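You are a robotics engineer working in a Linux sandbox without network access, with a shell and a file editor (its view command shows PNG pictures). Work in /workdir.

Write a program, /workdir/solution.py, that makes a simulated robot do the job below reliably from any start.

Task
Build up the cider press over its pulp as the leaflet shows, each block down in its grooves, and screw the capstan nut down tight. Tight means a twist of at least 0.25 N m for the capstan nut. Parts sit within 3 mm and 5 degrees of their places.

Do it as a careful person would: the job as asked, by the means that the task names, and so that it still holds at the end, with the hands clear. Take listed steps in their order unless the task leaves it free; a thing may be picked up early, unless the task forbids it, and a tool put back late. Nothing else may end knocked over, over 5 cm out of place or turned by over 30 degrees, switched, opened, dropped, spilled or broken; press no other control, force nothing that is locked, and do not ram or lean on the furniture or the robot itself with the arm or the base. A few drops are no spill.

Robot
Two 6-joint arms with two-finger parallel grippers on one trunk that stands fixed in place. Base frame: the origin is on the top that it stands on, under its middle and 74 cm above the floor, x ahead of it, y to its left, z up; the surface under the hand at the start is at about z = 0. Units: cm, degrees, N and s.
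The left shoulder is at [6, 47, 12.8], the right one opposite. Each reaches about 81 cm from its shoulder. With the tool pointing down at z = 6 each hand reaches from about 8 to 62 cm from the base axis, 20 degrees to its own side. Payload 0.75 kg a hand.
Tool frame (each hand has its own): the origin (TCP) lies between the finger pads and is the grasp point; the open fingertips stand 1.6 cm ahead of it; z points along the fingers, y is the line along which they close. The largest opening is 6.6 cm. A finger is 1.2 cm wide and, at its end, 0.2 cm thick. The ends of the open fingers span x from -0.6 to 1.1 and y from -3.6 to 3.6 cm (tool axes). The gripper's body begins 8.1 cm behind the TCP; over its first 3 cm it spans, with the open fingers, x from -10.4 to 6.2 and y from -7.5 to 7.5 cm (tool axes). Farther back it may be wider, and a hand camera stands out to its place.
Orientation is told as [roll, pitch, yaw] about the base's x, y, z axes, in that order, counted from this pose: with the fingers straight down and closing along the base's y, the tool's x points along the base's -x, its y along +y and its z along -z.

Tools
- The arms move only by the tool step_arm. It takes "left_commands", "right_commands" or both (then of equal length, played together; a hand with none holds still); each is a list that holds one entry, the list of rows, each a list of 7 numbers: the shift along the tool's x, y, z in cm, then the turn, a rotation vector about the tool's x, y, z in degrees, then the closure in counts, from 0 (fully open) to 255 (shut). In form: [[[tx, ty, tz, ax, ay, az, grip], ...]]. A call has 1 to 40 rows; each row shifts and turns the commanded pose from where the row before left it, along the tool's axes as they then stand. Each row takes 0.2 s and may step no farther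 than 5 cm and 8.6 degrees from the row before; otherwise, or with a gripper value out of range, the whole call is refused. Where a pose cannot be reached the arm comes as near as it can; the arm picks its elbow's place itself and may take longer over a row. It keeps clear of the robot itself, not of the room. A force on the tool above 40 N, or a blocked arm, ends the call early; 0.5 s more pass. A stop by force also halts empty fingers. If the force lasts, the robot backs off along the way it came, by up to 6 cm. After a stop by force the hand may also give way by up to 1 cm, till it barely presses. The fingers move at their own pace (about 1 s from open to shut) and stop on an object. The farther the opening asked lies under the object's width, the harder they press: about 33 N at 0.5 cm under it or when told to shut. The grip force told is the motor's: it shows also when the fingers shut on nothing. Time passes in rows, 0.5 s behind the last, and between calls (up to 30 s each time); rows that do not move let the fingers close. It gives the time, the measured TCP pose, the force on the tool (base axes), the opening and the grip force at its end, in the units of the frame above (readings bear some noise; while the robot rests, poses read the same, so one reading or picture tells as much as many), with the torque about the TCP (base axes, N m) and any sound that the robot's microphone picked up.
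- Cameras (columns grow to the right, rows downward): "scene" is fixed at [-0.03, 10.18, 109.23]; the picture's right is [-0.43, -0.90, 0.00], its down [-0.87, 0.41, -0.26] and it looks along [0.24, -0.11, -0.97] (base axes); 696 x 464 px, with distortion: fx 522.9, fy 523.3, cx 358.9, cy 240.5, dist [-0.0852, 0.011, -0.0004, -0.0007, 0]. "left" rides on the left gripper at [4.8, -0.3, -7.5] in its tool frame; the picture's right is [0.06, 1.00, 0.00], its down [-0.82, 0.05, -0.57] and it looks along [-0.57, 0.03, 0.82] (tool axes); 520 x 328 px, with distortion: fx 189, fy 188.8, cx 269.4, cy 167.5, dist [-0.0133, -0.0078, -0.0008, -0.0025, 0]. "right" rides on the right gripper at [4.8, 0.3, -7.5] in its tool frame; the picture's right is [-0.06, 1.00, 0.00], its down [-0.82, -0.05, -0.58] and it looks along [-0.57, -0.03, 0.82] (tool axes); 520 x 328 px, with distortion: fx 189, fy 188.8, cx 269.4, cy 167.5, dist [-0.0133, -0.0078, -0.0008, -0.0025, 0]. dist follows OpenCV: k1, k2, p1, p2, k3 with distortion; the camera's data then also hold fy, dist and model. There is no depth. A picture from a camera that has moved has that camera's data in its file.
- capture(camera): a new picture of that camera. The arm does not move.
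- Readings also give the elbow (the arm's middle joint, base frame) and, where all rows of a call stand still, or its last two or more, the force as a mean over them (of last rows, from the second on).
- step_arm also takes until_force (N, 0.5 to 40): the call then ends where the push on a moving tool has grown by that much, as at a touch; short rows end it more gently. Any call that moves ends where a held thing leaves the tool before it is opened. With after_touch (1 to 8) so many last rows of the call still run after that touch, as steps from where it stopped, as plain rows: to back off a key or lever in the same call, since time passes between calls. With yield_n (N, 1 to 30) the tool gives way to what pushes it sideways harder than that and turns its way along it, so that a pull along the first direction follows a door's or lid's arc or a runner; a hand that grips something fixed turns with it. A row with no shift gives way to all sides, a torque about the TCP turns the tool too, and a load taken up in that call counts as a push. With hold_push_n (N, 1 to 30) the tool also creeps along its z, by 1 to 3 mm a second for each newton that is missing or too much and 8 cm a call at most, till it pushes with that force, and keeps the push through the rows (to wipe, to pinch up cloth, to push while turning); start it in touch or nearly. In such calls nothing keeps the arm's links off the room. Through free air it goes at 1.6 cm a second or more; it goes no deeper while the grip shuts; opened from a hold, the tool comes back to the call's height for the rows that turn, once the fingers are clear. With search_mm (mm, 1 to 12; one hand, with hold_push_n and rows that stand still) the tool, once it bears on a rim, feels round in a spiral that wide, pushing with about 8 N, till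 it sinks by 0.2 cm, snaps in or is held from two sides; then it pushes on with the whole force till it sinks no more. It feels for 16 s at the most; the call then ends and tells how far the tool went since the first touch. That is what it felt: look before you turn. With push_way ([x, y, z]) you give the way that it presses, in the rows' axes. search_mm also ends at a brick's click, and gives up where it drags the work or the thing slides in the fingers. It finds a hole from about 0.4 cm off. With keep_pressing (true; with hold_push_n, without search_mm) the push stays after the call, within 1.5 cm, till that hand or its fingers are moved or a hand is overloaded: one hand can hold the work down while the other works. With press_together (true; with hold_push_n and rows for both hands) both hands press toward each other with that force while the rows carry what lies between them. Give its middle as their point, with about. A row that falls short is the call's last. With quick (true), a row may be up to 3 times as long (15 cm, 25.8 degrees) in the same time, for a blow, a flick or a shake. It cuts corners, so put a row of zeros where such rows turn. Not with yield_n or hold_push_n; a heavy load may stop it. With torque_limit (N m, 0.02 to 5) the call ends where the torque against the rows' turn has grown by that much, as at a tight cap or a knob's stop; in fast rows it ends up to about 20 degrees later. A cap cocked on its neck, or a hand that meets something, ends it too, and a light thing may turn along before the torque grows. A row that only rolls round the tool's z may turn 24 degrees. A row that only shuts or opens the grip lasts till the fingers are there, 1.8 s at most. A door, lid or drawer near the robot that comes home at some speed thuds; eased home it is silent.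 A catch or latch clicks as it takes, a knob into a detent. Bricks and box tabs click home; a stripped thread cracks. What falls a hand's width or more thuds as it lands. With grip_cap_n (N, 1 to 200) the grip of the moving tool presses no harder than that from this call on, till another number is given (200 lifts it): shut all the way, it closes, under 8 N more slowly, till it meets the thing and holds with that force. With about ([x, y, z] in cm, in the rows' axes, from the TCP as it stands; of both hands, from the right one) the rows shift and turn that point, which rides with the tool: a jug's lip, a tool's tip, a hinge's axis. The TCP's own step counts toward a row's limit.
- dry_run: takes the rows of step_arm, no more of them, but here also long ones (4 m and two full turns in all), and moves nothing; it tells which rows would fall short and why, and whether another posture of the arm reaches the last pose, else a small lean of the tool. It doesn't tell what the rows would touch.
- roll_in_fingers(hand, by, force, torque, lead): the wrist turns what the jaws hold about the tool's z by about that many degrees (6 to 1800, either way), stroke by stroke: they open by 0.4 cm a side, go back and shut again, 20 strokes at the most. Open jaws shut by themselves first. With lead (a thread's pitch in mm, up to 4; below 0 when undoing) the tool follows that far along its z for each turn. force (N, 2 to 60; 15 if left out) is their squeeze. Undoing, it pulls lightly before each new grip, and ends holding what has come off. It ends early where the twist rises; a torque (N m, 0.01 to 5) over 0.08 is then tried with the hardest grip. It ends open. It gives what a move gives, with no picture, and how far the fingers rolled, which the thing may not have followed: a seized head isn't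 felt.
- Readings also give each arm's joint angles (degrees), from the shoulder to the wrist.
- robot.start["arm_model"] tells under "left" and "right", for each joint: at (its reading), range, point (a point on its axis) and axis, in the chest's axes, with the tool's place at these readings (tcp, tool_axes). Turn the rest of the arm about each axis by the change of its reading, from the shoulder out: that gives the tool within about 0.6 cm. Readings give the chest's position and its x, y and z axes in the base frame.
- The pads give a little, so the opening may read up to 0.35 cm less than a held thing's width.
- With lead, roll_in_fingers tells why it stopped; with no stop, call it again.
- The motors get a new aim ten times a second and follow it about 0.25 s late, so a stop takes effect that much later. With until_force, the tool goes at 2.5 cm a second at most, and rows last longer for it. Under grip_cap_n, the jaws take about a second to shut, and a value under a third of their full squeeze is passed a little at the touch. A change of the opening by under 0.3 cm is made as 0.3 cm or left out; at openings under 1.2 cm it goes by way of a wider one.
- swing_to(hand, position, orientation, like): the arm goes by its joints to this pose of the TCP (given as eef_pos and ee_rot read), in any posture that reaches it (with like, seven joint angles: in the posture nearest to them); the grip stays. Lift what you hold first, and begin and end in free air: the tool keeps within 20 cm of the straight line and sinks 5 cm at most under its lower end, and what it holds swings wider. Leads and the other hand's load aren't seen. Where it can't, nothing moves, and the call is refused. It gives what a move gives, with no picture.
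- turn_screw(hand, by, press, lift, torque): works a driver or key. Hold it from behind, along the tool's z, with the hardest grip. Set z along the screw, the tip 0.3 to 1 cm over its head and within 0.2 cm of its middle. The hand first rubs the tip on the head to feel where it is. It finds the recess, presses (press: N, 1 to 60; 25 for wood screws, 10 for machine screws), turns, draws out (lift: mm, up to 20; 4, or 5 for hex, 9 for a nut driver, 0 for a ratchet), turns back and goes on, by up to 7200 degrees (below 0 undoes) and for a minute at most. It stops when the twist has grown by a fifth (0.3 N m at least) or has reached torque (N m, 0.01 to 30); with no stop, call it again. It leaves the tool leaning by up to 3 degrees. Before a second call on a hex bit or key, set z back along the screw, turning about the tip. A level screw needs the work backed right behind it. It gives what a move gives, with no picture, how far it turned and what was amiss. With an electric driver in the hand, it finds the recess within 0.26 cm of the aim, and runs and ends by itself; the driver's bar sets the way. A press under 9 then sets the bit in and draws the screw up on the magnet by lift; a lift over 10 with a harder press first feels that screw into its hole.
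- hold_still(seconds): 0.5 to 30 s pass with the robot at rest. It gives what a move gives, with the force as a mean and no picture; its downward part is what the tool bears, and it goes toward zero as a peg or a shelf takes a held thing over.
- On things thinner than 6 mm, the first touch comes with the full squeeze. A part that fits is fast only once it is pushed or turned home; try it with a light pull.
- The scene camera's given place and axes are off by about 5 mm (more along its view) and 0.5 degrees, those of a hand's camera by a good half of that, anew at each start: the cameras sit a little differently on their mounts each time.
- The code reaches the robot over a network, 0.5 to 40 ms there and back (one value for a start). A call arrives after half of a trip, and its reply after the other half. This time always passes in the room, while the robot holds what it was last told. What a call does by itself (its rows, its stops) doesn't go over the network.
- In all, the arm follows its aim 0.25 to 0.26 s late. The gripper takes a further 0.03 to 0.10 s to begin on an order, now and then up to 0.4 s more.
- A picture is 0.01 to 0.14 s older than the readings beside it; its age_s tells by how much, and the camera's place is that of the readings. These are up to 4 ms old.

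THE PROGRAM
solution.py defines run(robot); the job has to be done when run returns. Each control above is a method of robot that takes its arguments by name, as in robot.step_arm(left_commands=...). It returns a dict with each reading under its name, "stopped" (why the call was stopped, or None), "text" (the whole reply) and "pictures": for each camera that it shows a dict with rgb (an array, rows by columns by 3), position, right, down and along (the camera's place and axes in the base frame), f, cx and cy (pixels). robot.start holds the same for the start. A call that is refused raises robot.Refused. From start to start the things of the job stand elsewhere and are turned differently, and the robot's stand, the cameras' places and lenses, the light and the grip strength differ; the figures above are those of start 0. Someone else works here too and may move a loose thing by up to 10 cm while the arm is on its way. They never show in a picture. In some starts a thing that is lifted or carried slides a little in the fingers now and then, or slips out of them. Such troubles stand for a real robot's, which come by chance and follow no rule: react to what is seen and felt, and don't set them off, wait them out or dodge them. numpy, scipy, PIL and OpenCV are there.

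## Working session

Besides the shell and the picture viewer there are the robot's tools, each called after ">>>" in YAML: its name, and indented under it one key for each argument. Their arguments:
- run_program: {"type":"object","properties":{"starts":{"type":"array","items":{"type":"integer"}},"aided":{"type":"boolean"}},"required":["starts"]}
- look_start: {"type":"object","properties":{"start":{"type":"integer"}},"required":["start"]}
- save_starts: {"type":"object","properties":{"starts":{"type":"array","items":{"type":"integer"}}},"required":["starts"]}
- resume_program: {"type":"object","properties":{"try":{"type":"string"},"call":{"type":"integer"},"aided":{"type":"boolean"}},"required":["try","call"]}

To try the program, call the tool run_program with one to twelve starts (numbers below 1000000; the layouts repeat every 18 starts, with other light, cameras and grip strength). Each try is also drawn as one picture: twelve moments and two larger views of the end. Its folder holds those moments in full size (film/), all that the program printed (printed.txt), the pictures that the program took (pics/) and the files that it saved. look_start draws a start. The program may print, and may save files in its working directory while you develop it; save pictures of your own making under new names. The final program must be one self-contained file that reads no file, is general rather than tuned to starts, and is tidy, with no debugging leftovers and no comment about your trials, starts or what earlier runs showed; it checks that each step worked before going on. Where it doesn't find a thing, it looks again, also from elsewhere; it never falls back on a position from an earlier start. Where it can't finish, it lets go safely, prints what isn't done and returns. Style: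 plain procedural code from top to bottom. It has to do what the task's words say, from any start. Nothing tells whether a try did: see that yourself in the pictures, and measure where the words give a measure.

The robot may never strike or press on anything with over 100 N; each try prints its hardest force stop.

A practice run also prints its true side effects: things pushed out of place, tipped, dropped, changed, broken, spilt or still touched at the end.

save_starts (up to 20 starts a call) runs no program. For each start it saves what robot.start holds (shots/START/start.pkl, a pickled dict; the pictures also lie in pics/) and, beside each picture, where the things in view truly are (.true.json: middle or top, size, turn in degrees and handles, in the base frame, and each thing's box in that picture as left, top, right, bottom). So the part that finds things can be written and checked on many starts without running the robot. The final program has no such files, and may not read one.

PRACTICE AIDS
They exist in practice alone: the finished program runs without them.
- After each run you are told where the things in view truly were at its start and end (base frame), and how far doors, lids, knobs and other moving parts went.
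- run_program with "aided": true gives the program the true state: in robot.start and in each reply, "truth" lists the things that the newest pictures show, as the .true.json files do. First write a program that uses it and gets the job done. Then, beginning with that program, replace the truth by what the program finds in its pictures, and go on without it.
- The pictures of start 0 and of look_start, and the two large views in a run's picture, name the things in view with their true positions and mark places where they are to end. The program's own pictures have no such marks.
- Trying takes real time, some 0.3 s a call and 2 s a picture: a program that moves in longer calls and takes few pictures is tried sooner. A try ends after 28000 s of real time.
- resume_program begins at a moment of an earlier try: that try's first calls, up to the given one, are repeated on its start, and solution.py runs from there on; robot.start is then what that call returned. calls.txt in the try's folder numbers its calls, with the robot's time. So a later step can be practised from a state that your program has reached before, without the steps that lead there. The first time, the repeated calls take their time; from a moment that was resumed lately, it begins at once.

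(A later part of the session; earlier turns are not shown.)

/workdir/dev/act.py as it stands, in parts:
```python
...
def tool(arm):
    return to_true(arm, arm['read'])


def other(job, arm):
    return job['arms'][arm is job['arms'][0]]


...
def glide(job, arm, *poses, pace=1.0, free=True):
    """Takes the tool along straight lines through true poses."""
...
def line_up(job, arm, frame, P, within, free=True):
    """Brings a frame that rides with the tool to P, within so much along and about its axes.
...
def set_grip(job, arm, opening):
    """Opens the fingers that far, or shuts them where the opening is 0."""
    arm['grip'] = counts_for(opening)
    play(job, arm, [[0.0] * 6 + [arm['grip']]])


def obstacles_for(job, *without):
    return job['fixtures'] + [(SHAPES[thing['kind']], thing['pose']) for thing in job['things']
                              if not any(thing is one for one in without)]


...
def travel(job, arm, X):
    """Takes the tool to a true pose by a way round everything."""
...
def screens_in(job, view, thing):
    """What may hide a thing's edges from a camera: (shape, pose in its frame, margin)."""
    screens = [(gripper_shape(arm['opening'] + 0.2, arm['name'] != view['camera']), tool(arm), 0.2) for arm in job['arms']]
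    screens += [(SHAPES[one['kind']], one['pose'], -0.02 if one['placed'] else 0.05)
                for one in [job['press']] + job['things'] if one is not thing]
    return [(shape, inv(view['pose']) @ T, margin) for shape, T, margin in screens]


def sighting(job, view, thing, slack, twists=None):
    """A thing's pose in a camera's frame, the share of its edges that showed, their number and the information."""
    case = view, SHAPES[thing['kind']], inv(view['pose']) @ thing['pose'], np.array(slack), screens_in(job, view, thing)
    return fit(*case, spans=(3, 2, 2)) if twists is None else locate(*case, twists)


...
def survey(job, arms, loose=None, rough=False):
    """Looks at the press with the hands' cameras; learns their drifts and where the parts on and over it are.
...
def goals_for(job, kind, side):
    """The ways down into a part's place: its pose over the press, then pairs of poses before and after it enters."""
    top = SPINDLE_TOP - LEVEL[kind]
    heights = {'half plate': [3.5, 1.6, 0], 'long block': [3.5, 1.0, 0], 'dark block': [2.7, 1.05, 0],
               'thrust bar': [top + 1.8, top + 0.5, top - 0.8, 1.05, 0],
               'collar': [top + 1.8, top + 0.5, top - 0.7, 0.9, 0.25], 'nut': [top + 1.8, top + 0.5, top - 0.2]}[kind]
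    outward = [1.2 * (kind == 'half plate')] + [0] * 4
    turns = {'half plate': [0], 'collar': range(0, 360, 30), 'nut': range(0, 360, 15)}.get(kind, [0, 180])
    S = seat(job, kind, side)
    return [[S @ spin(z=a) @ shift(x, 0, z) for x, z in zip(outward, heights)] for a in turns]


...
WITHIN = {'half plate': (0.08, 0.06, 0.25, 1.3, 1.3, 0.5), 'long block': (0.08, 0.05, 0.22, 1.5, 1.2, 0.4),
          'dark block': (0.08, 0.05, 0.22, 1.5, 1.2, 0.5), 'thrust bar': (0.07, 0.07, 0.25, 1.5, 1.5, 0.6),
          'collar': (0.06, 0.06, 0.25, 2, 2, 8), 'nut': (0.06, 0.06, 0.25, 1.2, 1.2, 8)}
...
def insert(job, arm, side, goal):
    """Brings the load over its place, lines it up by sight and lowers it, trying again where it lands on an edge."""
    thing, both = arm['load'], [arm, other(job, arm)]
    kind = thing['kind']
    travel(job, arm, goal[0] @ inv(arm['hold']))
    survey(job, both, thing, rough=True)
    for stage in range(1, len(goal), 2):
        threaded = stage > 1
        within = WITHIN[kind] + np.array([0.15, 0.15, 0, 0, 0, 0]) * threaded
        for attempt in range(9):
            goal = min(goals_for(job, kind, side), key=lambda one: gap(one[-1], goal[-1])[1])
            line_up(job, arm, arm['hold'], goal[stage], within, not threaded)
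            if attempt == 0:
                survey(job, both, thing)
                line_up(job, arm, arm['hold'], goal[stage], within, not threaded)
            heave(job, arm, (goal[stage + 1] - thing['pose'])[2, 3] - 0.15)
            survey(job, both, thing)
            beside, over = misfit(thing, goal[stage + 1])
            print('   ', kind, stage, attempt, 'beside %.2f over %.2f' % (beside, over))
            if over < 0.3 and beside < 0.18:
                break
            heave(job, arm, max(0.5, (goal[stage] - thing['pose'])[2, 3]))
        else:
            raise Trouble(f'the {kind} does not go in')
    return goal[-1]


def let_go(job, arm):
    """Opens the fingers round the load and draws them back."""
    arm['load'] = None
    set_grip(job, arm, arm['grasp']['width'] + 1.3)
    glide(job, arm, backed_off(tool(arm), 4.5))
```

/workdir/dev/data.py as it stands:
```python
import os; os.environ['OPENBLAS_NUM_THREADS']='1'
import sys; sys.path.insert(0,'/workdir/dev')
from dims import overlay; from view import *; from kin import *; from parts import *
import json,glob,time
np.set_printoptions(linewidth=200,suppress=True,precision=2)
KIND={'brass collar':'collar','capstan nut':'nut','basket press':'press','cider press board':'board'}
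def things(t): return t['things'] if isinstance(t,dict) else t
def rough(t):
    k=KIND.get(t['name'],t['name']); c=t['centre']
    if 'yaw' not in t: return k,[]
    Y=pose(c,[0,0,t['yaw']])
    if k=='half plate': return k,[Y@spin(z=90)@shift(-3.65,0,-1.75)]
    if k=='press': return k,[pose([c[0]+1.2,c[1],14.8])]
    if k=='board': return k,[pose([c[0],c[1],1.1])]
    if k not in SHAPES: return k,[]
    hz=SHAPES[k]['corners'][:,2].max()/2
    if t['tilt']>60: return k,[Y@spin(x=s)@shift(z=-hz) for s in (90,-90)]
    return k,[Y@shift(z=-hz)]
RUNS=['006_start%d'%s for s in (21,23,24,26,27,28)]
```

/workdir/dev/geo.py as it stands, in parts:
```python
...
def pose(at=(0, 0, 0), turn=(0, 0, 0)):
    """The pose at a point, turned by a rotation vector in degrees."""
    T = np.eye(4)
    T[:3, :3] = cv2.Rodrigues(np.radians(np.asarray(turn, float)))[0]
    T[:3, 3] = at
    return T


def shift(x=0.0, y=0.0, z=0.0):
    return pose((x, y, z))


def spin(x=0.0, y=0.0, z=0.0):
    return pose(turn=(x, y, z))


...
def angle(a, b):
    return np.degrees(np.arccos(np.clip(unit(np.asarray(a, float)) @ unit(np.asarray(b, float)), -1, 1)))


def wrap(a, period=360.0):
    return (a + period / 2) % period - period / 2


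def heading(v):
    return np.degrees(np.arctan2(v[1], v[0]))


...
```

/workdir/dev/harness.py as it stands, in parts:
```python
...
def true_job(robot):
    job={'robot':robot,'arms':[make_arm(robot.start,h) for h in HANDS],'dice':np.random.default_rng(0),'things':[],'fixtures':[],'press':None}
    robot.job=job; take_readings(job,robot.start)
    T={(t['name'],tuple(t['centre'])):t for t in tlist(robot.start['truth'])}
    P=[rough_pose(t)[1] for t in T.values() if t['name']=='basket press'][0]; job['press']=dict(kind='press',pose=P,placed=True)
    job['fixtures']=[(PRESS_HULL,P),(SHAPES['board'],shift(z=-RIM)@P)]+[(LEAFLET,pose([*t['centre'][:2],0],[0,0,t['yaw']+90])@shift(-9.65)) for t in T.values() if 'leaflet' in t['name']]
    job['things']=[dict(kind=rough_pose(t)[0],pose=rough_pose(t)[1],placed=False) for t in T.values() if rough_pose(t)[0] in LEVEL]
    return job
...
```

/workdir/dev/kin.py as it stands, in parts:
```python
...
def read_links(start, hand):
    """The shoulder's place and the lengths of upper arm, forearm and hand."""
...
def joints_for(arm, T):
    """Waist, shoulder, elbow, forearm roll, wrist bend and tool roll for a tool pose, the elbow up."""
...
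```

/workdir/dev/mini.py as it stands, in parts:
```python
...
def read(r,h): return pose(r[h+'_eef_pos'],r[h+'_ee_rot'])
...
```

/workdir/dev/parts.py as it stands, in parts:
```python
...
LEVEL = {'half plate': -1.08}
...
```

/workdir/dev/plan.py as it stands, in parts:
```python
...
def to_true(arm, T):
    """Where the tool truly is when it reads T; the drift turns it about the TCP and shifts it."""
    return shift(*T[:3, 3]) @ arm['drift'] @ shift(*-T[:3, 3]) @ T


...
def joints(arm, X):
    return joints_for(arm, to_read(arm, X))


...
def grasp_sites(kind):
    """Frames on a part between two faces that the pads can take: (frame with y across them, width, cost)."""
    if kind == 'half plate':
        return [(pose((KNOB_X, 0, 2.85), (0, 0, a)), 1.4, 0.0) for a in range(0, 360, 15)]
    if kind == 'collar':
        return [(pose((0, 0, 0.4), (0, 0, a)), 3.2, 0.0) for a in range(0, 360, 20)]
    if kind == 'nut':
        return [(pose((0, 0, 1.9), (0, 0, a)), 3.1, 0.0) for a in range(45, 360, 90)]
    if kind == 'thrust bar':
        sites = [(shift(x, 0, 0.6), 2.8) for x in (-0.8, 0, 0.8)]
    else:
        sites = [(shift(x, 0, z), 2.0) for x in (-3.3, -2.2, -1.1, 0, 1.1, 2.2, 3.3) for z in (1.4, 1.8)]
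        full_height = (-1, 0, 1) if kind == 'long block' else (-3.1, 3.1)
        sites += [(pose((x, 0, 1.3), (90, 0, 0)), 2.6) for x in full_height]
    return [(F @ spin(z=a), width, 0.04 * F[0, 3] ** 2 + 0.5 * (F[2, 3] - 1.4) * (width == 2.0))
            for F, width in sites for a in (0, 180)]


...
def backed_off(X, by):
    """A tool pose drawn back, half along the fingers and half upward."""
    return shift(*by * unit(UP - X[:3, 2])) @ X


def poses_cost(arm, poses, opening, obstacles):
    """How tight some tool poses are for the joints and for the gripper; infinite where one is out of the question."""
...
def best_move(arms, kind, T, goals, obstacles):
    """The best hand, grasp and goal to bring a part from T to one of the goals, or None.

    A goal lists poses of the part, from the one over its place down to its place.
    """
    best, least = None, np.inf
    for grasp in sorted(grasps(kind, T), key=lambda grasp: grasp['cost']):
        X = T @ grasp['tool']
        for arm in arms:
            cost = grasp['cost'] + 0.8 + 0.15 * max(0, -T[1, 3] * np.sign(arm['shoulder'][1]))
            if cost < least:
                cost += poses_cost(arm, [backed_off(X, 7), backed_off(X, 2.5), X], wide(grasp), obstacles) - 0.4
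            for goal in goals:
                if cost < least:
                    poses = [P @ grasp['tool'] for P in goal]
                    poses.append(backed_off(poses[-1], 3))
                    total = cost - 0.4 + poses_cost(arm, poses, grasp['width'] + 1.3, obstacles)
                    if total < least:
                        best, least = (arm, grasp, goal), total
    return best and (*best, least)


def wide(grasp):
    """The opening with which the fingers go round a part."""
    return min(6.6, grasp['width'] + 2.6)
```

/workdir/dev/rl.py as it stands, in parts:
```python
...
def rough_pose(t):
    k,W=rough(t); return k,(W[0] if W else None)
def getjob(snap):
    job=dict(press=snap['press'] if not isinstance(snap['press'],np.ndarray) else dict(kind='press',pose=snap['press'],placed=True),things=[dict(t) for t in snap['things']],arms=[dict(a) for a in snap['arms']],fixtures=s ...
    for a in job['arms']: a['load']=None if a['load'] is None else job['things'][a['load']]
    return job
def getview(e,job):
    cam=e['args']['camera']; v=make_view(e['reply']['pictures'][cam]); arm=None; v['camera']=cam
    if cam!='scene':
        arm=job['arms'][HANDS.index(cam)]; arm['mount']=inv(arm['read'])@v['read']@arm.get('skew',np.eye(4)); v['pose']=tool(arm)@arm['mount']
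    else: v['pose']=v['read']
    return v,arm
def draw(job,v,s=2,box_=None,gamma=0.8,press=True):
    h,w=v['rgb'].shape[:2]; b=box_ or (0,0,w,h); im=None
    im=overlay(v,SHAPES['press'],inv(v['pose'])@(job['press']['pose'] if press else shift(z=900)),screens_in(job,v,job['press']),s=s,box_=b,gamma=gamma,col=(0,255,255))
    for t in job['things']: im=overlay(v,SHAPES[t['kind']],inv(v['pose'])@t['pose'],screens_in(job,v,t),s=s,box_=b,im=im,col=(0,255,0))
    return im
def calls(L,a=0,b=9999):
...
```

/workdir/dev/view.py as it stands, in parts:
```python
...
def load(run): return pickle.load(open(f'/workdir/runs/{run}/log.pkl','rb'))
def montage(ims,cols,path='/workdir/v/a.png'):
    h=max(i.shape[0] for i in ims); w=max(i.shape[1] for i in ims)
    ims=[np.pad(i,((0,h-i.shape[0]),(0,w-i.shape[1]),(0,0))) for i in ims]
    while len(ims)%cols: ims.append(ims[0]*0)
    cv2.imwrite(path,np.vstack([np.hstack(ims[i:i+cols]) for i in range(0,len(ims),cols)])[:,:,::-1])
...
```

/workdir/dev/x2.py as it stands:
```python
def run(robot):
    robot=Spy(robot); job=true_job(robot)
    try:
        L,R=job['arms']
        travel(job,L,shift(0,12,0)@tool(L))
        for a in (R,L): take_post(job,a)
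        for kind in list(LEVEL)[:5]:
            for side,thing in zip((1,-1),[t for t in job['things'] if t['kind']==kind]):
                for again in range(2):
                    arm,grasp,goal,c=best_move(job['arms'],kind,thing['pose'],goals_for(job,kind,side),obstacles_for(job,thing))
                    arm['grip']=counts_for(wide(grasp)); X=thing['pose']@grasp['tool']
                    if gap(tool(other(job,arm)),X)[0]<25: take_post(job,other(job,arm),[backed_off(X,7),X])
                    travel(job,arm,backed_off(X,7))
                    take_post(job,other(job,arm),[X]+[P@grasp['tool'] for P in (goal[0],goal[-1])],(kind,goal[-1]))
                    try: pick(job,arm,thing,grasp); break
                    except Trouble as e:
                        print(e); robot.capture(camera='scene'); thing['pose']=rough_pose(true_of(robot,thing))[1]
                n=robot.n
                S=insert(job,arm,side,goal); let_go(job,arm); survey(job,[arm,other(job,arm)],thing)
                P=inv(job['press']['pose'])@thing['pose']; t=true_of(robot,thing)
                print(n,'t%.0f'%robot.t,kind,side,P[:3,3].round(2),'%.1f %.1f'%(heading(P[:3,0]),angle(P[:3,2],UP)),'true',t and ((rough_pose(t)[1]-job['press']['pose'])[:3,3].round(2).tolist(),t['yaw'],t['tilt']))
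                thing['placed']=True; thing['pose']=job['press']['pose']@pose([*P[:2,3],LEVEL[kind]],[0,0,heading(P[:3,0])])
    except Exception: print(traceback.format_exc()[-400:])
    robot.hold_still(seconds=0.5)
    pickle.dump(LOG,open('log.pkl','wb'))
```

```bash
cd /workdir/dev; export OPENBLAS_NUM_THREADS=1; python3 - <<'EOF'
s=open('plan.py').read()
s=s.replace("return [(pose((0, 0, 0.4), (0, 0, a)), 3.2, 0.0) for a in range(0, 360, 20)]","return [(pose((0, 0, 0.2), (0, 0, a)), 3.2, 0.0) for a in range(0, 360, 30)]")
s=s.replace("return [(pose((0, 0, 1.9), (0, 0, a)), 3.1, 0.0) for a in range(45, 360, 90)]","return [(pose((0, 0, 1.6), (0, 0, a)), 5.8, 0.0) for a in range(0, 360, 90)]")
s=s.replace("poses_cost(arm, poses, grasp['width'] + 1.3, obstacles)","poses_cost(arm, poses, min(6.6, grasp['width'] + 1.3), obstacles)")
open('plan.py','w').write(s)
s=open('act.py').read()
s=s.replace("""    return [[S @ spin(z=a) @ shift(x, 0, z) for x, z in zip(outward, heights)] for a in turns]
""","""    stroke = [pose((0, 0, heights[-1]), (0, 0, -a)) for a in (40, 80, 120) if kind == 'nut']
    return [[S @ spin(z=a) @ P for P in [shift(x, 0, z) for x, z in zip(outward, heights)] + stroke] for a in turns]
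""")
s=s.replace("set_grip(job, arm, arm['grasp']['width'] + 1.3)","set_grip(job, arm, arm['grasp']['width'] + 1.0)")
s=s.replace("'collar': range(0, 360, 30)","'collar': range(0, 360, 15)")
s=s.replace("print('   ', kind, stage, attempt, 'beside %.2f over %.2f' % (beside, over))","job['notes'].append('%.2f/%.2f' % (beside, over))")
open('act.py','w').write(s)
s=open('harness.py').read()
s=s.replace("'press':None}","'press':None,'notes':[]}")
open('harness.py','w').write(s)
s=open('x2.py').read()
s=s.replace("list(LEVEL)[:5]","list(LEVEL)").replace("(goal[0],goal[-1])],(kind,goal[-1]))","(goal[0],goal[-1])+tuple(goal[2:3])],(kind,goal[-1]))")
s=s.replace("print(e); robot.capture","print(e); arm['load']=None; set_grip(job,arm,wide(grasp)); glide(job,arm,backed_off(tool(arm),6)); robot.capture")
s=s.replace("                n=robot.n\n","""                n=robot.n
                if kind=='nut':
                    both=[arm,other(job,arm)]; travel(job,arm,goal[0]@inv(arm['hold'])); survey(job,both,thing,rough=True)
                    for _ in range(2): line_up(job,arm,arm['hold'],goal[1],WITHIN[kind]); survey(job,both,thing)
                    print('nut',robot.n,arm['name'],arm['q'].round(0),six(inv(goal[1])@thing['pose']).round(2)); break
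""")
s=s.replace("""print(n,'t%.0f'%robot.t,kind,side,P[:3,3].round(2),'%.1f %.1f'%(heading(P[:3,0]),angle(P[:3,2],UP)),'true',t and ((rough_pose(t)[1]-job['press']['pose'])[:3,3].round(2).tolist(),t['yaw'],t['tilt']))""","""print(n,kind[:4],P[:2,3].round(2),*job['notes']); job['notes'].clear()""")
open('x2.py','w').write(s)
EOF
python3 build.py geo kin parts plan act harness x2; python3 t13.py 0 >/dev/null; python3 -c "
from rl import *
L=load('012_start0'); job=getjob(L[-1]['job']); th=[t for t in job['things'] if t['kind']=='nut'][0]
t0=time.time(); arm,g,goal,c=best_move(job['arms'],'nut',th['pose'],goals_for(job,'nut',1),obstacles_for(job,th)); print(arm['name'],c,time.time()-t0,g['tool'][:3,2])
for P in goal: print(joints(arm,P@g['tool']))
"
```

```text
right 2.5133710989533364 5.82547664642334 [ 0.61  0.   -0.79]
[ 47.3   44.04  30.04  35.06  92.43 -67.01]
[ 47.3   42.92  34.53  35.02  89.67 -68.95]
[ 47.3   42.46  36.68  35.04  88.28 -69.91]
[ 54.11  26.47  62.06  17.71  58.07 -30.96]
[ 65.35  26.39  62.34 -18.49  57.82  30.37]
[ 72.24  42.08  37.72 -36.01  87.57  69.64]
```

>>> run_program:
  starts: [0,4,13,15]
  aided: true

```text
start 0: the program ran to its end; ended at 562 s after 258 calls; force stops 0; side effects: juicing nut is still touched; picture: runs/015_start0/film.png
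truly, at the start (base frame, cm): half plate middle [23.6, 19.9, 2.9], turned -9.0 degrees; half plate middle [40.9, 21.9, 2.9], turned 91.0 degrees; long block middle [22.0, -29.1, 2.4], turned -52.0 degrees; long block middle [48.1, -30.9, 2.4], turned 178.0 degrees; dark block middle [15.9, -15.8, 1.3], turned -87.0 degrees; dark block middle [47.3, -15.8, 2.4], turned -57.0 degrees; thrust bar middle [31.0, 35.0, 2.7], turned 0.0 degrees; brass collar middle [38.0, -30.5, 2.4], turned -90.0 degrees; capstan nut middle [27.2, -38.9, 2.3], turned 70.0 degrees; basket press middle [32.8, 0.5, 11.9], turned -90.0 degrees; cider press board middle [34.0, 0.5, 1.3], turned -90.0 degrees; cider press leaflet middle [62.9, 3.4, 13.3], turned -88.0 degrees
truly, at the end (base frame, cm): half plate middle [37.7, 0.3, 15.5], turned -90.0 degrees; half plate middle [30.4, 0.4, 15.5], turned 90.0 degrees; long block middle [34.2, 3.7, 16.3], turned 0.0 degrees; long block middle [34.1, -2.9, 16.3], turned 180.0 degrees; dark block middle [37.5, 0.6, 18.3], turned 90.0 degrees; dark block middle [30.9, 0.6, 18.3], turned -90.0 degrees; thrust bar middle [34.0, 0.5, 19.7], turned -180.0 degrees; brass collar middle [34.0, 0.5, 20.6], turned 119.0 degrees; capstan nut middle [34.1, 0.4, 24.7], turned 121.0 degrees; basket press middle [32.8, 0.5, 11.9], turned -90.0 degrees; cider press board middle [34.0, 0.5, 1.3], turned -90.0 degrees; cider press leaflet middle [62.9, 3.4, 13.3], turned -88.0 degrees
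15 half [ 0.1  -0.15] 0.14/0.19
49 half [ 0.09 -0.12] 0.09/0.25
72 long [0.06 3.23] 0.04/0.01
96 long [ 0.02 -3.37] 0.03/0.02
119 dark [3.45 0.2 ] 0.17/0.01
142 dark [-3.1   0.18] 0.11/-0.03
173 thru [-0.04  0.04] 0.13/0.25 0.03/0.62 0.08/0.21
208 coll [ 0.  -0.1] 0.06/0.07 0.08/0.35 0.04/0.18
nut 257 right [ 47.  45.  30.  35.  93. -69.] [-0.05 -0.06  0.29 -0.25  0.09  0.55]

start 4: the program ran to its end; ended at 630 s after 314 calls; force stops 0; side effects: juicing collar is still touched; picture: runs/015_start4/film.png
truly, at the start (base frame, cm): half plate middle [18.9, 22.5, 2.9], turned 8.0 degrees; half plate middle [39.2, 22.0, 2.9], turned -90.0 degrees; long block middle [25.2, -20.9, 2.4], turned 148.0 degrees; long block middle [43.0, -28.0, 2.4], turned -84.0 degrees; dark block middle [25.3, -27.2, 2.4], turned -6.0 degrees; dark block middle [43.4, -13.4, 2.4], turned -24.0 degrees; thrust bar middle [31.0, 35.0, 2.7], turned 0.0 degrees; brass collar middle [38.0, -30.5, 2.4], turned -90.0 degrees; capstan nut middle [26.4, -36.9, 2.3], turned -156.0 degrees; basket press middle [32.8, 0.5, 11.9], turned -90.0 degrees; cider press board middle [34.0, 0.5, 1.3], turned -90.0 degrees; cider press leaflet middle [63.2, -2.0, 13.3], turned -97.0 degrees
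truly, at the end (base frame, cm): half plate middle [37.8, 0.5, 15.5], turned -92.0 degrees; half plate middle [30.5, 0.6, 15.5], turned 90.0 degrees; long block middle [34.2, 3.9, 16.3], turned 179.0 degrees; long block middle [34.2, -2.7, 16.3], turned 0.0 degrees; dark block middle [37.6, 0.7, 18.3], turned 91.0 degrees; dark block middle [30.9, 0.4, 18.3], turned -89.0 degrees; thrust bar middle [34.2, 0.5, 19.7], turned -178.0 degrees; brass collar middle [34.1, 0.6, 21.0], turned -60.0 degrees; capstan nut middle [26.4, -36.9, 2.3], turned -156.0 degrees; basket press middle [32.8, 0.5, 11.9], turned -90.0 degrees; cider press board middle [34.0, 0.5, 1.3], turned -90.0 degrees; cider press leaflet middle [63.2, -2.0, 13.3], turned -97.0 degrees
15 half [0.19 0.01] 0.18/1.15 0.12/0.15
54 half [ 0.08 -0.06] 0.08/0.15
87 long [0.09 3.35] 0.15/0.47 0.09/0.19
118 long [ 0.14 -3.29] 0.17/-0.00
the dark block is not where it was
148 dark [3.47 0.16] 0.09/0.07
177 dark [-3.18  0.05] 0.00/0.09
200 thru [ 0.06 -0.09] 0.17/0.67 0.11/-0.04 0.08/0.10
Traceback (most recent call last):
  File "solution.py", line 1061, in run
    S=insert(job,arm,side,goal); let_go(job,arm); survey(job,[arm,other(job,arm)],thing)
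  File "solution.py", line 991, in insert
    raise Trouble(f'the {kind} does not go in')
<run_path>.Trouble: the collar does not go in

start 13: the program ran to its end; ended at 210 s after 91 calls; force stops 0; side effects: none; picture: runs/015_start13/film.png
truly, at the start (base frame, cm): half plate middle [20.5, 23.9, 2.9], turned -164.0 degrees; half plate middle [39.7, 20.5, 2.9], turned -135.0 degrees; long block middle [26.8, -13.6, 2.4], turned 0.0 degrees; long block middle [43.8, -28.7, 2.4], turned -105.0 degrees; dark block middle [26.5, -22.0, 2.4], turned 0.0 degrees; dark block middle [40.0, -15.5, 2.4], turned 0.0 degrees; thrust bar middle [31.0, 35.0, 2.7], turned 0.0 degrees; brass collar middle [38.0, -30.5, 2.4], turned -90.0 degrees; capstan nut middle [19.6, -29.7, 2.3], turned -7.0 degrees; basket press middle [32.8, 0.5, 11.9], turned -90.0 degrees; cider press board middle [34.0, 0.5, 1.3], turned -90.0 degrees; cider press leaflet middle [64.2, -2.5, 13.3], turned -88.0 degrees
truly, at the end (base frame, cm): half plate middle [37.7, 0.4, 15.5], turned -90.0 degrees; half plate middle [30.4, 0.4, 15.5], turned 90.0 degrees; long block middle [34.1, 3.7, 16.3], turned 0.0 degrees; long block middle [43.8, -28.7, 2.4], turned -105.0 degrees; dark block middle [26.5, -22.0, 2.4], turned 0.0 degrees; dark block middle [40.0, -15.5, 2.4], turned 0.0 degrees; thrust bar middle [31.0, 35.0, 2.7], turned 0.0 degrees; brass collar middle [38.0, -30.5, 2.4], turned -90.0 degrees; capstan nut middle [19.6, -29.7, 2.3], turned -7.0 degrees; basket press middle [32.8, 0.5, 11.9], turned -90.0 degrees; cider press board middle [34.0, 0.5, 1.3], turned -90.0 degrees; cider press leaflet middle [64.2, -2.5, 13.3], turned -88.0 degrees
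15 half [ 0.09 -0.06] 0.02/0.24
41 half [ 0.04 -0.19] 0.17/0.19
72 long [0.06 3.27] 0.09/0.10
)+tuple(goal[2:3])],(kind,goal[-1]))
    ~~~~~~~~~^^^^^^^^^^^^^^^^^^^^^^^^^^^^^^^^^^^^^^^^^^^^^^^^^^^^^^^^^^^^^^^^^^^^^^^^^^^^^^^^^^^^^^^^^^^^^^^^^^^^^^^
  File "solution.py", line 894, in take_post
    survey(job, [arm], rough=True)
    ~~~~~~^^^^^^^^^^^^^^^^^^^^^^^^
  File "solution.py", line 855, in survey
    raise Trouble('the press does not show')
<run_path>.Trouble: the press does not show

start 15: the program ran to its end; ended at 150 s after 74 calls; force stops 0; side effects: none; picture: runs/015_start15/film.png
truly, at the start (base frame, cm): half plate middle [23.2, 20.1, 2.9], turned -147.0 degrees; half plate middle [45.1, 20.7, 2.9], turned -99.0 degrees; long block middle [26.5, -15.5, 2.4], turned 0.0 degrees; long block middle [46.4, -31.9, 2.4], turned -6.0 degrees; dark block middle [19.9, -21.7, 2.4], turned -16.0 degrees; dark block middle [48.6, -7.1, 2.4], turned 78.0 degrees; thrust bar middle [31.0, 35.0, 2.7], turned 0.0 degrees; brass collar middle [38.0, -30.5, 2.4], turned -90.0 degrees; capstan nut middle [21.1, -37.5, 2.3], turned -26.0 degrees; basket press middle [32.8, 0.5, 11.9], turned -90.0 degrees; cider press board middle [34.0, 0.5, 1.3], turned -90.0 degrees; cider press leaflet middle [63.2, 0.2, 13.3], turned -91.0 degrees
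truly, at the end (base frame, cm): half plate middle [37.7, 0.4, 15.5], turned -90.0 degrees; half plate middle [30.4, 0.3, 15.5], turned 90.0 degrees; long block middle [26.5, -15.5, 2.4], turned 0.0 degrees; long block middle [46.4, -31.9, 2.4], turned -6.0 degrees; dark block middle [19.9, -21.7, 2.4], turned -16.0 degrees; dark block middle [48.6, -7.1, 2.4], turned 78.0 degrees; thrust bar middle [31.0, 35.0, 2.7], turned 0.0 degrees; brass collar middle [38.0, -30.5, 2.4], turned -90.0 degrees; capstan nut middle [21.1, -37.5, 2.3], turned -26.0 degrees; basket press middle [32.8, 0.5, 11.9], turned -90.0 degrees; cider press board middle [34.0, 0.5, 1.3], turned -90.0 degrees; cider press leaflet middle [63.2, 0.2, 13.3], turned -91.0 degrees
15 half [ 0.11 -0.04] 0.03/0.23
40 half [ 0.05 -0.2 ] 0.07/0.33 0.15/0.21
),X)[0]<25: take_post(job,other(job,arm),[backed_off(X,7),X])
                                          ~~~~~~~~~^^^^^^^^^^^^^^^^^^^^^^^^^^^^^^^^^^^^^^^^
  File "solution.py", line 894, in take_post
    survey(job, [arm], rough=True)
    ~~~~~~^^^^^^^^^^^^^^^^^^^^^^^^
  File "solution.py", line 855, in survey
    raise Trouble('the press does not show')
<run_path>.Trouble: the press does not show
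```

```bash
cd /workdir/dev; export OPENBLAS_NUM_THREADS=1; python3 -c "
from rl import *
ims=[]
for r in ('015_start13','015_start15'):
    L=load(r); calls(L,len(L)-5)
    e=L[-2]; j=getjob(e['job']); v,arm=getview(e,j); print(arm['name'],six(arm['drift']),arm['q'],arm['known'])
    T,sh,n,_=sighting(j,v,j['press'],[1.5,1.5,1.5,4.5,4.5,4.5],[(x, y, z) for x in (-3, 3) for y in (-3, 3) for z in (-3, 3)]); print(sh,n,six(inv(j['press']['pose'])@v['pose']@T))
    T,sh,n,_=sighting(j,v,j['press'],np.array([1,1,1,3,3,3])*.6,[(0,0,0)]); print(sh,n,six(inv(j['press']['pose'])@v['pose']@T))
    ims.append(draw(j,v,s=2,box_=(80,0,480,260)))
montage(ims,2)
"
```

```text
86  survey/look right
87  survey/look left
88 203.3 travel/drive/play r rows17 p[44.01, -23.95, 10.55] F[2.5, 1.9, 4.9] op4.62 
89 207.0 take_post/travel/drive l rows13 p[28.22, 10.71, 27.06] F[7.2, -9.7, 4.5] op6.61 
90  take_post/survey/look left
91 209.9  
left [-0.35 -0.72 -1.45  4.34 -4.26  0.06] [-56.86  -2.48  96.35  -5.33  41.92  -1.05] True
0.5640869621144142 522 [ 0.01  1.07 -2.39  2.14  2.2   2.16]
0.255311955475692 634 [ 0.1   0.82 -0.94  0.19  0.14  0.67]
69 132.2 let_go/glide/drive l rows6 p[27.86, -0.78, 22.46] F[-6.3, 21.7, -10.6] op2.39 
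70  survey/look left
71  survey/look right
72 146.9 take_post/travel/drive l rows19 p[39.63, 10.34, 26.42] F[15.0, -9.9, 5.2] op6.61 
73  take_post/survey/look left
74 149.8  
left [-0.01  0.94 -0.37  1.05  4.33 -1.99] [-32.52  28.47  58.43 -40.45  82.22  83.53] True
0.5327254450502279 591 [-0.78  1.38 -2.1   4.64  3.01  0.06]
0.2975451019366651 692 [-0.89  0.73 -1.35  1.17  1.63  0.81]
```

View /workdir/v/a.png

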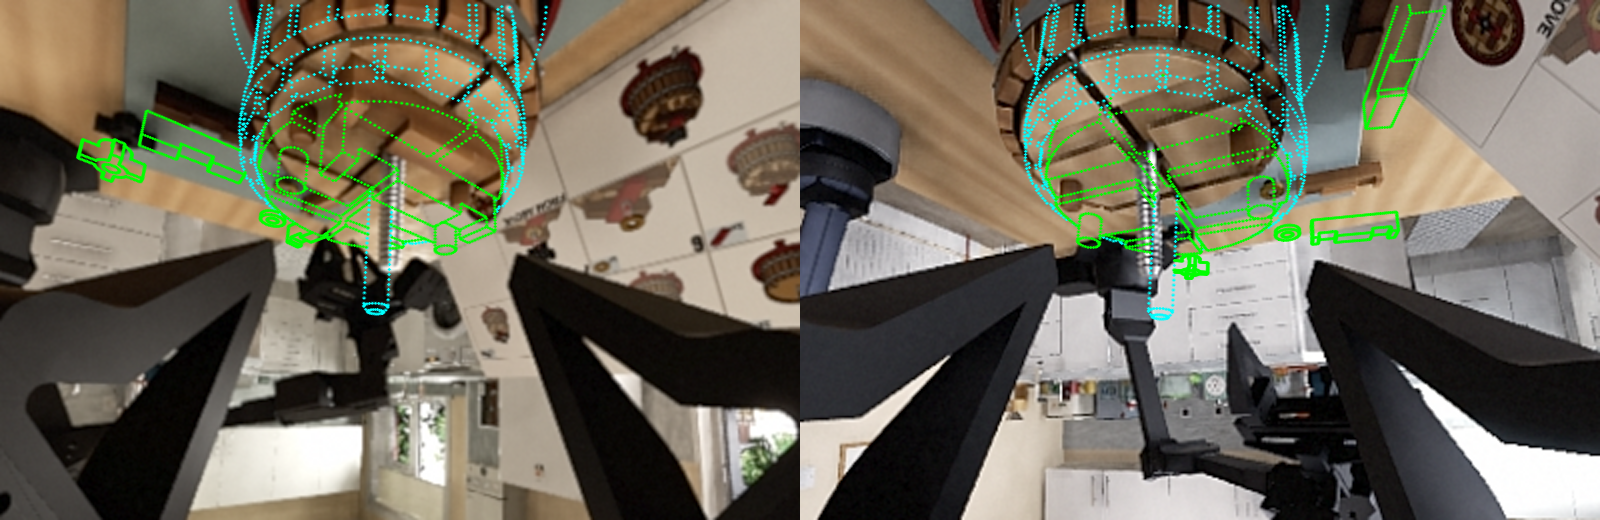

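```bash
cd /workdir/dev; export OPENBLAS_NUM_THREADS=1; cat > t24.py <<'EOF'
from rl import *
out={}
for r in ('015_start0','015_start4','015_start13','015_start15'):
    L=load(r)
    for i,e in enumerate(L[:-2]):
        if e['call']=='capture' and 'survey' in e['stack']:
            k=i+1
            while L[k]['call']=='capture' and L[k]['stack']==e['stack'] and L[k]['args']!=e['args'] and k<i+2: k+=1
            a=L[k]['job']['arms'][HANDS.index(e['args']['camera'])]; a0=e['job']['arms'][HANDS.index(e['args']['camera'])]
            X=to_true(a,a0['read']); dq=wrap(joints_for(a,X)-a0['q'])
            out.setdefault((r,a['name']),[]).append((e['n'],a0['q'],dq,six(a['drift']),a0['load'] is not None,a0['read']))
pickle.dump(out,open('drifts.pkl','wb'))
for k in [('015_start0','right'),('015_start4','left'),('015_start13','left'),('015_start15','left')]:
    print(k); last=np.zeros(6)
    for n,q,dq,d,ld,_ in out[k]:
        if np.abs(q-last).max()>8: print(n,q.round(0),'dq',dq.round(1),'d',d.round(1),int(ld)); last=q
EOF
python3 t24.py
```

```text
('015_start0', 'right')
3 [ 32.  33.  54.  42.  87. -82.] dq [-0.2 -0.   0.   0.5 -0.   0.1] d [ 0.1 -0.   0.1  0.4  0.3 -0.3] 0
8 [ 50.   1.  94.  18.  46. -28.] dq [-0.3 -0.5  0.5  0.8 -0.5 -0.5] d [-0.  -0.1  0.2  0.8 -0.  -0.1] 0
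42 [ 33.  34.  52.  41.  89. -81.] dq [-0.2 -0.2  0.2  0.5 -0.2  0. ] d [ 0.  -0.   0.1  0.4  0.2 -0.3] 0
74 [ 75.  50.  33. -37.  88.  73.] dq [ 0.1  0.2 -0.6 -0.1  0.2  0.3] d [-0.1  0.1  0.2  0.4 -0.2 -0.2] 1
78 [ 75.  48.  41. -37.  83.  78.] dq [ 0.1 -0.1 -0.2 -0.1 -0.1  0.4] d [-0.1  0.1  0.2  0.5 -0.2 -0.1] 1
98 [  68.   36.   51.  -21.   86. -110.] dq [-0.   0.2 -0.8  0.5  0.4 -0.1] d [-0.1  0.1  0.2  0.4  0.4 -0.1] 1
121 [ 51.  41.  38.   8.  90. 142.] dq [ 0.1 -0.1 -0.2 -0.1 -0.   0.4] d [-0.1  0.1  0.2  0.1 -0.2 -0.3] 1
144 [ 59.  37.  44.   3.  93. 150.] dq [-0.1 -0.1 -0.1  0.5 -0.   0.1] d [-0.   0.   0.1  0.4  0.3 -0.2] 1
162 [ 59.  40.  35.   3. 100. 150.] dq [-0.2  0.1 -0.5  0.5  0.3  0.3] d [-0.   0.   0.2  0.3  0.4 -0.3] 0
166 [ 35.  19.  73.  39.  72. -73.] dq [-0.2 -0.3  0.3  0.5 -0.3 -0. ] d [ 0.  -0.1  0.1  0.5  0.1 -0.4] 0
210 [  72.   42.   37.  -35.   88. -111.] dq [-0.1  0.1 -0.5  0.6  0.  -0.2] d [-0.   0.1  0.1  0.4  0.4  0.1] 1
224 [  73.   39.   49.  -37.   80. -105.] dq [-0.2  0.2 -0.7  0.9  0.1 -0.5] d [-0.   0.1  0.1  0.4  0.7  0.1] 1
249 [ 48.  44.  31.  34.  91. -66.] dq [-0.2 -0.4  0.4  0.5 -0.5  0.2] d [-0.   0.   0.3  0.6  0.3 -0.5] 1
('015_start4', 'left')
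5 [-32.  31.  57. -42.  88.  84.] dq [ 1.7  0.8 -1.1 -2.8  2.3 -1.4] d [ 0.4  0.6  0.6 -1.3  3.4  1.1] 0
18 [ -46.   46.   38.  -24.   80. -117.] dq [ 1.1  0.7 -1.6 -2.1  2.6 -1.7] d [ 0.1  0.5  0.3 -0.1  3.2  1.3] 1
56 [-69.  38.  45.   7.  90. 143.] dq [ 1.5  1.1 -2.1 -2.8  3.1 -0.6] d [ 0.2  0.5 -0.   0.8  3.5  2.1] 1
76 [-67.  42.  36.   6.  96. 146.] dq [ 1.6  0.7 -1.4 -3.   2.5 -0.9] d [ 0.2  0.6 -0.1  0.4  3.5  2. ] 0
80 [-29.  30.  55. -41.  90.  87.] dq [ 1.6  0.7 -1.1 -2.8  2.1 -1.5] d [ 0.3  0.5  0.6 -1.4  3.2  1. ] 0
134 [-51.   0.  96. -16.  43.  29.] dq [ 1.9 -0.2  0.4 -3.4  1.3 -0.2] d [ 0.2  0.6 -0.2 -1.1  3.7  2. ] 0
170 [-36.  34.  40. -29.  98.  75.] dq [ 1.7  0.7 -1.2 -3.   2.1 -1.3] d [ 0.2  0.6  0.4 -1.   3.2  1. ] 0
202 [-71.  43.  34.  31.  91. 113.] dq [ 1.4  0.6 -1.3 -2.9  1.9  0.6] d [ 0.3  0.5 -0.4  0.   3.2  1.2] 1
219 [-70.  41.  44.  31.  83. 110.] dq [ 1.4  0.6 -1.1 -2.7  2.1 -0.5] d [ 0.3  0.7 -0.5 -0.1  3.   2.6] 1
226 [-72.  43.  34.  31.  92. 114.] dq [ 1.5  0.4 -0.9 -2.9  1.9 -0.7] d [ 0.3  0.7 -0.5 -0.3  3.2  2.3] 0
230 [-33.  31.  54. -40.  88.  85.] dq [ 1.7  0.5 -0.6 -2.9  1.9 -1.3] d [ 0.3  0.6  0.6 -1.4  3.3  1.1] 0
('015_start13', 'left')
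5 [-32.  32.  56. -42.  87.  83.] dq [-2.8 -0.9  1.6  5.9 -3.6 -0.1] d [-0.3 -0.6 -1.3  3.7 -4.9 -0.3] 0
17 [-40.  48.  36. -40.  83.  65.] dq [-2.8 -0.2  0.7  6.1 -3.  -0.1] d [-0.4 -1.  -1.3  3.2 -5.2 -0.3] 1
21 [-40.  43.  48. -42.  76.  70.] dq [-2.8 -0.3  0.9  5.9 -3.2 -0. ] d [-0.5 -0.9 -1.3  3.2 -5.4 -0.9] 1
43 [-65.  38.  42.   0.  94. 130.] dq [-3.1  1.  -1.2  5.6 -1.  -1.1] d [-0.4 -1.1 -0.1  1.1 -5.4 -1.1] 1
60 [-29.  33.  55. -45.  91.  82.] dq [-3.1 -1.4  0.   6.4 -2.6 -1.8] d [-0.5 -0.7 -0.3  4.3 -5.1  0.3] 0
('015_start15', 'left')
5 [-31.  31.  57. -42.  87.  83.] dq [ 2.4 -0.5  0.5 -4.8  1.9  3.8] d [ 0.1  0.8  1.2 -4.6  1.1 -1.8] 0
17 [-44.  47.  39. -29.  79.  60.] dq [ 1.9 -0.5  0.6 -4.4  1.5  3.7] d [ 0.   0.7  0.8 -2.9  1.9 -2.3] 1
21 [-44.  42.  50. -31.  70.  64.] dq [ 1.9 -0.3  0.2 -4.5  1.9  3.7] d [ 0.1  0.6  0.9 -2.8  2.  -1.9] 1
42 [-72.  44.  38.  17.  97. -73.] dq [ 1.2 -2.2  3.1 -3.1 -0.1  1.8] d [-0.3  1.1  0.   0.3  3.3 -1. ] 1
```

```bash
cd /workdir/dev; export OPENBLAS_NUM_THREADS=1; cat > t25.py <<'EOF'
from rl import *
out={}
for r in sys.argv[1:]:
    L=load(r); last={}
    for i,e in enumerate(L[:-1]):
        if e['call']=='capture' and 'survey' in e['stack']:
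            j=getjob(e['job']); v,a=getview(e,j)
            if np.abs(a['q']-last.get(a['name'],0)).max()<6: continue
            last[a['name']]=a['q']
            T,sh,n,info=sighting(j,v,j['press'],[1.5,1.5,1.5,4.5,4.5,4.5],[(x, y, z) for x in (-3, 3) for y in (-3, 3) for z in (-3, 3)])
            T,sh,n,info=fit(v,SHAPES['press'],T,[1.5,1.5,1.5,4.5,4.5,4.5],screens_in(j,v,j['press']),spans=(4,3,2,2))
            X=j['press']['pose']@inv(T)@inv(a['mount']); dq=wrap(joints_for(a,X)-a['q'])
            D=X@inv(a['read']); D[:3,3]=(X-a['read'])[:3,3]
            out.setdefault((r,a['name']),[]).append((e['n'],a['q'],dq,six(D),a['load'] is not None,sh,n))
for k in out:
    print(k)
    for n,q,dq,d,ld,sh,c in out[k]:
        if sh>.42 and c>200: print('%3d'%n,q.round(0),'dq',dq.round(1),'d',d.round(1),int(ld),'%.2f'%sh,c)
EOF
python3 t25.py 015_start13 015_start15
```

```text
('015_start13', 'right')
  3 [ 33.  33.  52.  41.  88. -81.] dq [-1.7  1.1 -1.9  2.8  3.4  3.7] d [ 0.2 -0.7  0.6  0.2  5.1 -1.8] 0 0.61 1129
  8 [ 47.  14.  73.  18.  66. -45.] dq [-2.   0.3 -0.6  3.2  2.5  2.5] d [ 0.1 -0.6  0.1  0.8  5.1 -3.1] 0 0.65 1185
 33 [ 34.  33.  52.  38.  87. -85.] dq [-1.7  1.  -1.8  2.8  3.3  3.6] d [ 0.2 -0.7  0.6  0.2  5.  -2. ] 0 0.60 1041
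 78 [ 75.  46.  42. -32.  80.  73.] dq [-1.5 -0.1 -0.1  2.2  1.7  3.3] d [ 0.6 -1.  -0.4  1.1  2.7 -5.1] 1 0.51 336
 86 [ 76.  48.  32. -32.  88.  69.] dq [-1.4 -0.2  0.2  1.9  1.6  3.4] d [ 0.6 -1.  -0.4  1.   2.4 -4.8] 0 0.56 386
('015_start13', 'left')
  5 [-32.  32.  56. -42.  87.  83.] dq [-2.8 -1.   1.6  5.9 -3.6 -0.1] d [-0.3 -0.6 -1.3  3.7 -4.9 -0.3] 0 0.59 1271
 17 [-40.  48.  36. -40.  83.  65.] dq [-2.8 -0.4  1.   6.1 -3.2  0. ] d [-0.4 -1.  -1.2  3.2 -5.3 -0.2] 1 0.59 261
 21 [-40.  43.  48. -42.  76.  70.] dq [-2.8 -0.6  1.3  5.9 -3.6  0.1] d [-0.5 -0.8 -1.2  3.1 -5.5 -0.8] 1 0.59 301
 29 [-38.  43.  42. -41.  82.  65.] dq [-2.8 -0.7  1.4  6.  -3.4  0.1] d [-0.4 -0.9 -1.2  3.2 -5.3 -0.3] 0 0.61 354
 57 [-65.  43.  34.   2. 101. 128.] dq [-2.7  1.5 -2.2  5.2 -0.7 -0.6] d [-0.1 -1.2 -0.   0.6 -5.2 -1. ] 0 0.66 239
 60 [-29.  33.  55. -45.  91.  82.] dq [-2.8 -0.8  1.2  6.  -3.2 -0.1] d [-0.3 -0.7 -1.4  4.2 -4.7 -0.4] 0 0.52 1356
 90 [-57.  -2.  96.  -5.  42.  -1.] dq [-4.4  0.4 -0.3 10.  -1.8 -4.5] d [-0.6 -1.1  0.4  2.  -6.7 -1.9] 0 0.57 521
('015_start15', 'right')
  3 [ 33.  32.  55.  42.  87. -82.] dq [ 0.1  0.3 -0.4 -0.6  0.6 -0.3] d [-0.  -0.1 -0.2 -0.6 -0.3  0.6] 0 0.64 1232
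  8 [ 46.  14.  71.  21.  69. -42.] dq [-0.1 -0.1  0.2 -0.2  0.  -0.9] d [ 0.1 -0.2 -0.1 -0.3 -0.6  0.6] 0 0.68 1163
 33 [ 33.  32.  55.  42.  87. -81.] dq [ 0.1  0.4 -0.6 -0.6  0.6 -0.3] d [ 0.  -0.1 -0.2 -0.6 -0.3  0.7] 0 0.65 1064
('015_start15', 'left')
  5 [-31.  31.  57. -42.  87.  83.] dq [ 2.4 -0.5  0.5 -4.8  1.9  3.8] d [ 0.1  0.8  1.2 -4.6  1.1 -1.9] 0 0.63 1010
 17 [-44.  47.  39. -29.  79.  60.] dq [ 1.9 -0.9  1.1 -4.4  1.1  3.9] d [ 0.   0.7  0.9 -3.   1.7 -2.2] 1 0.65 259
 21 [-44.  42.  50. -31.  70.  64.] dq [ 1.9 -0.5  0.5 -4.5  1.6  3.7] d [ 0.1  0.7  0.9 -2.9  1.9 -1.7] 1 0.64 281
 29 [-43.  42.  45. -31.  77.  62.] dq [ 2.  -0.7  0.8 -4.6  1.4  3.8] d [ 0.1  0.7  0.9 -3.2  1.8 -2.1] 0 0.69 360
 42 [-72.  44.  38.  17.  97. -73.] dq [ 2.5  0.5 -3.  -5.   4.3  4.3] d [ 0.2  1.   0.6  1.   5.7 -1.5] 1 0.44 762
 49 [-72.  42.  43.  19.  89. -73.] dq [ 1.8 -0.7  1.2 -4.1  1.1  3.3] d [-0.   1.  -0.4  1.   4.4 -1.3] 1 0.58 750
 70 [-72.  46.  31.  18. 100. -71.] dq [ 1.8 -1.   1.6 -4.   0.9  3.2] d [-0.   0.9 -0.4  1.   4.4 -2. ] 0 0.60 850
 73 [-33.  28.  58. -40.  82.  84.] dq [ 2.5 -0.8  1.1 -5.2  1.5  4.3] d [ 0.   0.8  1.1 -4.5  1.  -1.9] 0 0.61 583
```

```bash
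cd /workdir/dev; export OPENBLAS_NUM_THREADS=1; cat >> t25.py <<'EOF'
pickle.dump({k:[o for o in out[k] if o[5]>.5 and o[6]>200] for k in out},open('drifts_%s.pkl'%sys.argv[1],'wb'))
EOF
(python3 t25.py 015_start13 015_start15 015_start0 >/dev/null &  python3 t25.py 015_start4 >/dev/null; wait)
cat > t26.py <<'EOF'
from rl import *
D={}
for f in glob.glob('drifts_*.pkl'): D.update(pickle.load(open(f,'rb')))
s=pickle.load(open('/workdir/shots/0/start.pkl','rb')); A={h:read_links(s,h) for h in HANDS}
def feats(arm,q):
    F0=pose(arm['shoulder']); F1=F0@spin(z=q[0]); F2=F1@spin(y=q[1]); F3=F2@shift(z=arm['upper'])@spin(y=q[2]); F4=F3@shift(z=arm['fore'])@spin(z=q[3]); F5=F4@spin(y=q[4]); F6=F5@spin(z=q[5]); T=F6@shift(z=arm['hand'])
    f={}
    def rot(F,i): a=F[:3,i]; return np.r_[np.radians(np.cross(a,T[:3,3]-F[:3,3])),a]
    f.update(q1=rot(F1,2),q2=rot(F2,1),q3=rot(F3,1),q4=rot(F4,2),q5=rot(F5,1),q6=rot(F6,2),up=rot(F2,2),bx=rot(F0,0),by=rot(F0,1),sx=rot(F1,0),ex=rot(F3,0),wx=rot(F4,0),tx=rot(T,0),ty=rot(T,1),hx=rot(F5,0),ux=rot(F2,0))
    for i,n in enumerate('xyz'):
        f['s'+n+'w']=np.r_[np.eye(3)[i],0,0,0]; f['t'+n+'t']=np.r_[T[:3,i],0,0,0]; f['r'+n+'w']=np.r_[0,0,0,np.eye(3)[i]]
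    return f
W=np.array([1/.1]*3+[1/.3]*3)
def loo(names,sig=2.0):
    err=[]
    for (r,h),obs in D.items():
        if len(obs)<3: continue
        X=[np.array([feats(A[h],o[1])[n] for n in names]).T*W[:,None] for o in obs]; Y=[o[3]*W for o in obs]
        for i,o in enumerate(obs):
            use=[j for j,p in enumerate(obs) if np.abs(p[1]-o[1])[:5].max()>15]
            if not use: continue
            x=np.vstack([X[j] for j in use]); y=np.concatenate([Y[j] for j in use])
            c=np.linalg.solve(x.T@x+np.eye(len(names))/sig**2,x.T@y); err.append((X[i]@c-Y[i])/W)
    err=np.array(err); return np.sqrt((err[:,:3]**2).sum(1).mean()),np.sqrt((err[:,3:]**2).sum(1).mean()),np.abs(err).max(0)
Q=['q%d'%i for i in range(1,7)]
for names in (['sxw','syw','szw','rxw','ryw','rzw'],Q,Q+['up'],Q+['tx','ty'],Q+['bx','by'],Q+['wx'],Q+['hx'],Q+['ex'],Q+['up','tx','ty'],Q+['up','bx','by'],Q+['rxw','ryw','rzw'],Q+['sxw','syw','szw'],Q+['txt','tyt','tzt']): print(names[5:],*[np.round(x,2) for x in loo(names)])
for (r,h),obs in D.items():
    names=Q+['up']; x=np.vstack([np.array([feats(A[h],o[1])[n] for n in names]).T*W[:,None] for o in obs]); y=np.concatenate([o[3]*W for o in obs]); c=np.linalg.solve(x.T@x+np.eye(len(names))/9,x.T@y); print(r,h,len(obs),c,np.std(x@c-y).round(2))
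EOF
python3 t26.py
```

```text
['rzw'] 0.63 1.91 [0.44 0.48 1.45 4.65 2.89 2.8 ]
['q6'] 0.23 0.7 [0.3  0.45 0.33 1.02 1.19 0.94]
['q6', 'up'] 0.24 0.75 [0.45 0.59 0.33 1.18 1.32 0.73]
['q6', 'tx', 'ty'] 0.26 0.8 [0.45 0.39 0.85 4.19 1.2  0.84]
['q6', 'bx', 'by'] 0.3 0.69 [0.28 0.4  1.18 1.47 1.65 0.68]
['q6', 'wx'] 0.26 0.7 [0.6  0.65 0.34 0.86 1.23 0.75]
['q6', 'hx'] 0.23 0.72 [0.3  0.42 0.34 0.98 1.21 1.36]
['q6', 'ex'] 0.26 0.72 [0.61 0.74 0.35 0.86 1.45 0.83]
['q6', 'up', 'tx', 'ty'] 0.27 0.84 [0.5  0.37 0.83 4.05 1.84 0.78]
['q6', 'up', 'bx', 'by'] 0.33 0.73 [0.44 0.53 1.25 1.52 1.47 0.51]
['q6', 'rxw', 'ryw', 'rzw'] 0.26 0.72 [0.33 0.4  0.85 2.1  1.88 1.03]
['q6', 'sxw', 'syw', 'szw'] 0.21 0.59 [0.25 0.28 0.35 1.33 1.35 0.75]
['q6', 'txt', 'tyt', 'tzt'] 0.44 0.71 [0.68 2.6  0.31 1.32 1.32 0.97]
015_start13 right 5 [-1.32  0.36 -0.88  2.55  2.53  3.2  -0.37] 0.89
015_start13 left 7 [-2.43 -0.22  0.46  6.17 -2.85 -0.19 -0.59] 1.43
015_start15 right 3 [ 0.24  0.15 -0.21 -0.43  0.44 -0.51 -0.3 ] 0.39
015_start15 left 7 [ 1.68 -0.74  0.79 -5.09  1.42  3.95  0.81] 0.75
015_start0 right 14 [ 0.04 -0.18 -0.01  0.3  -0.17  0.2  -0.14] 0.73
015_start0 left 10 [ 0.   -0.11  0.02 -0.37 -0.16 -0.26  0.05] 0.9
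015_start4 right 10 [ 0.37  0.47 -0.4  -1.23  0.66  0.04 -0.09] 0.73
015_start4 left 10 [ 1.29  0.26 -0.45 -3.08  1.82 -0.94  0.53] 1.05
```

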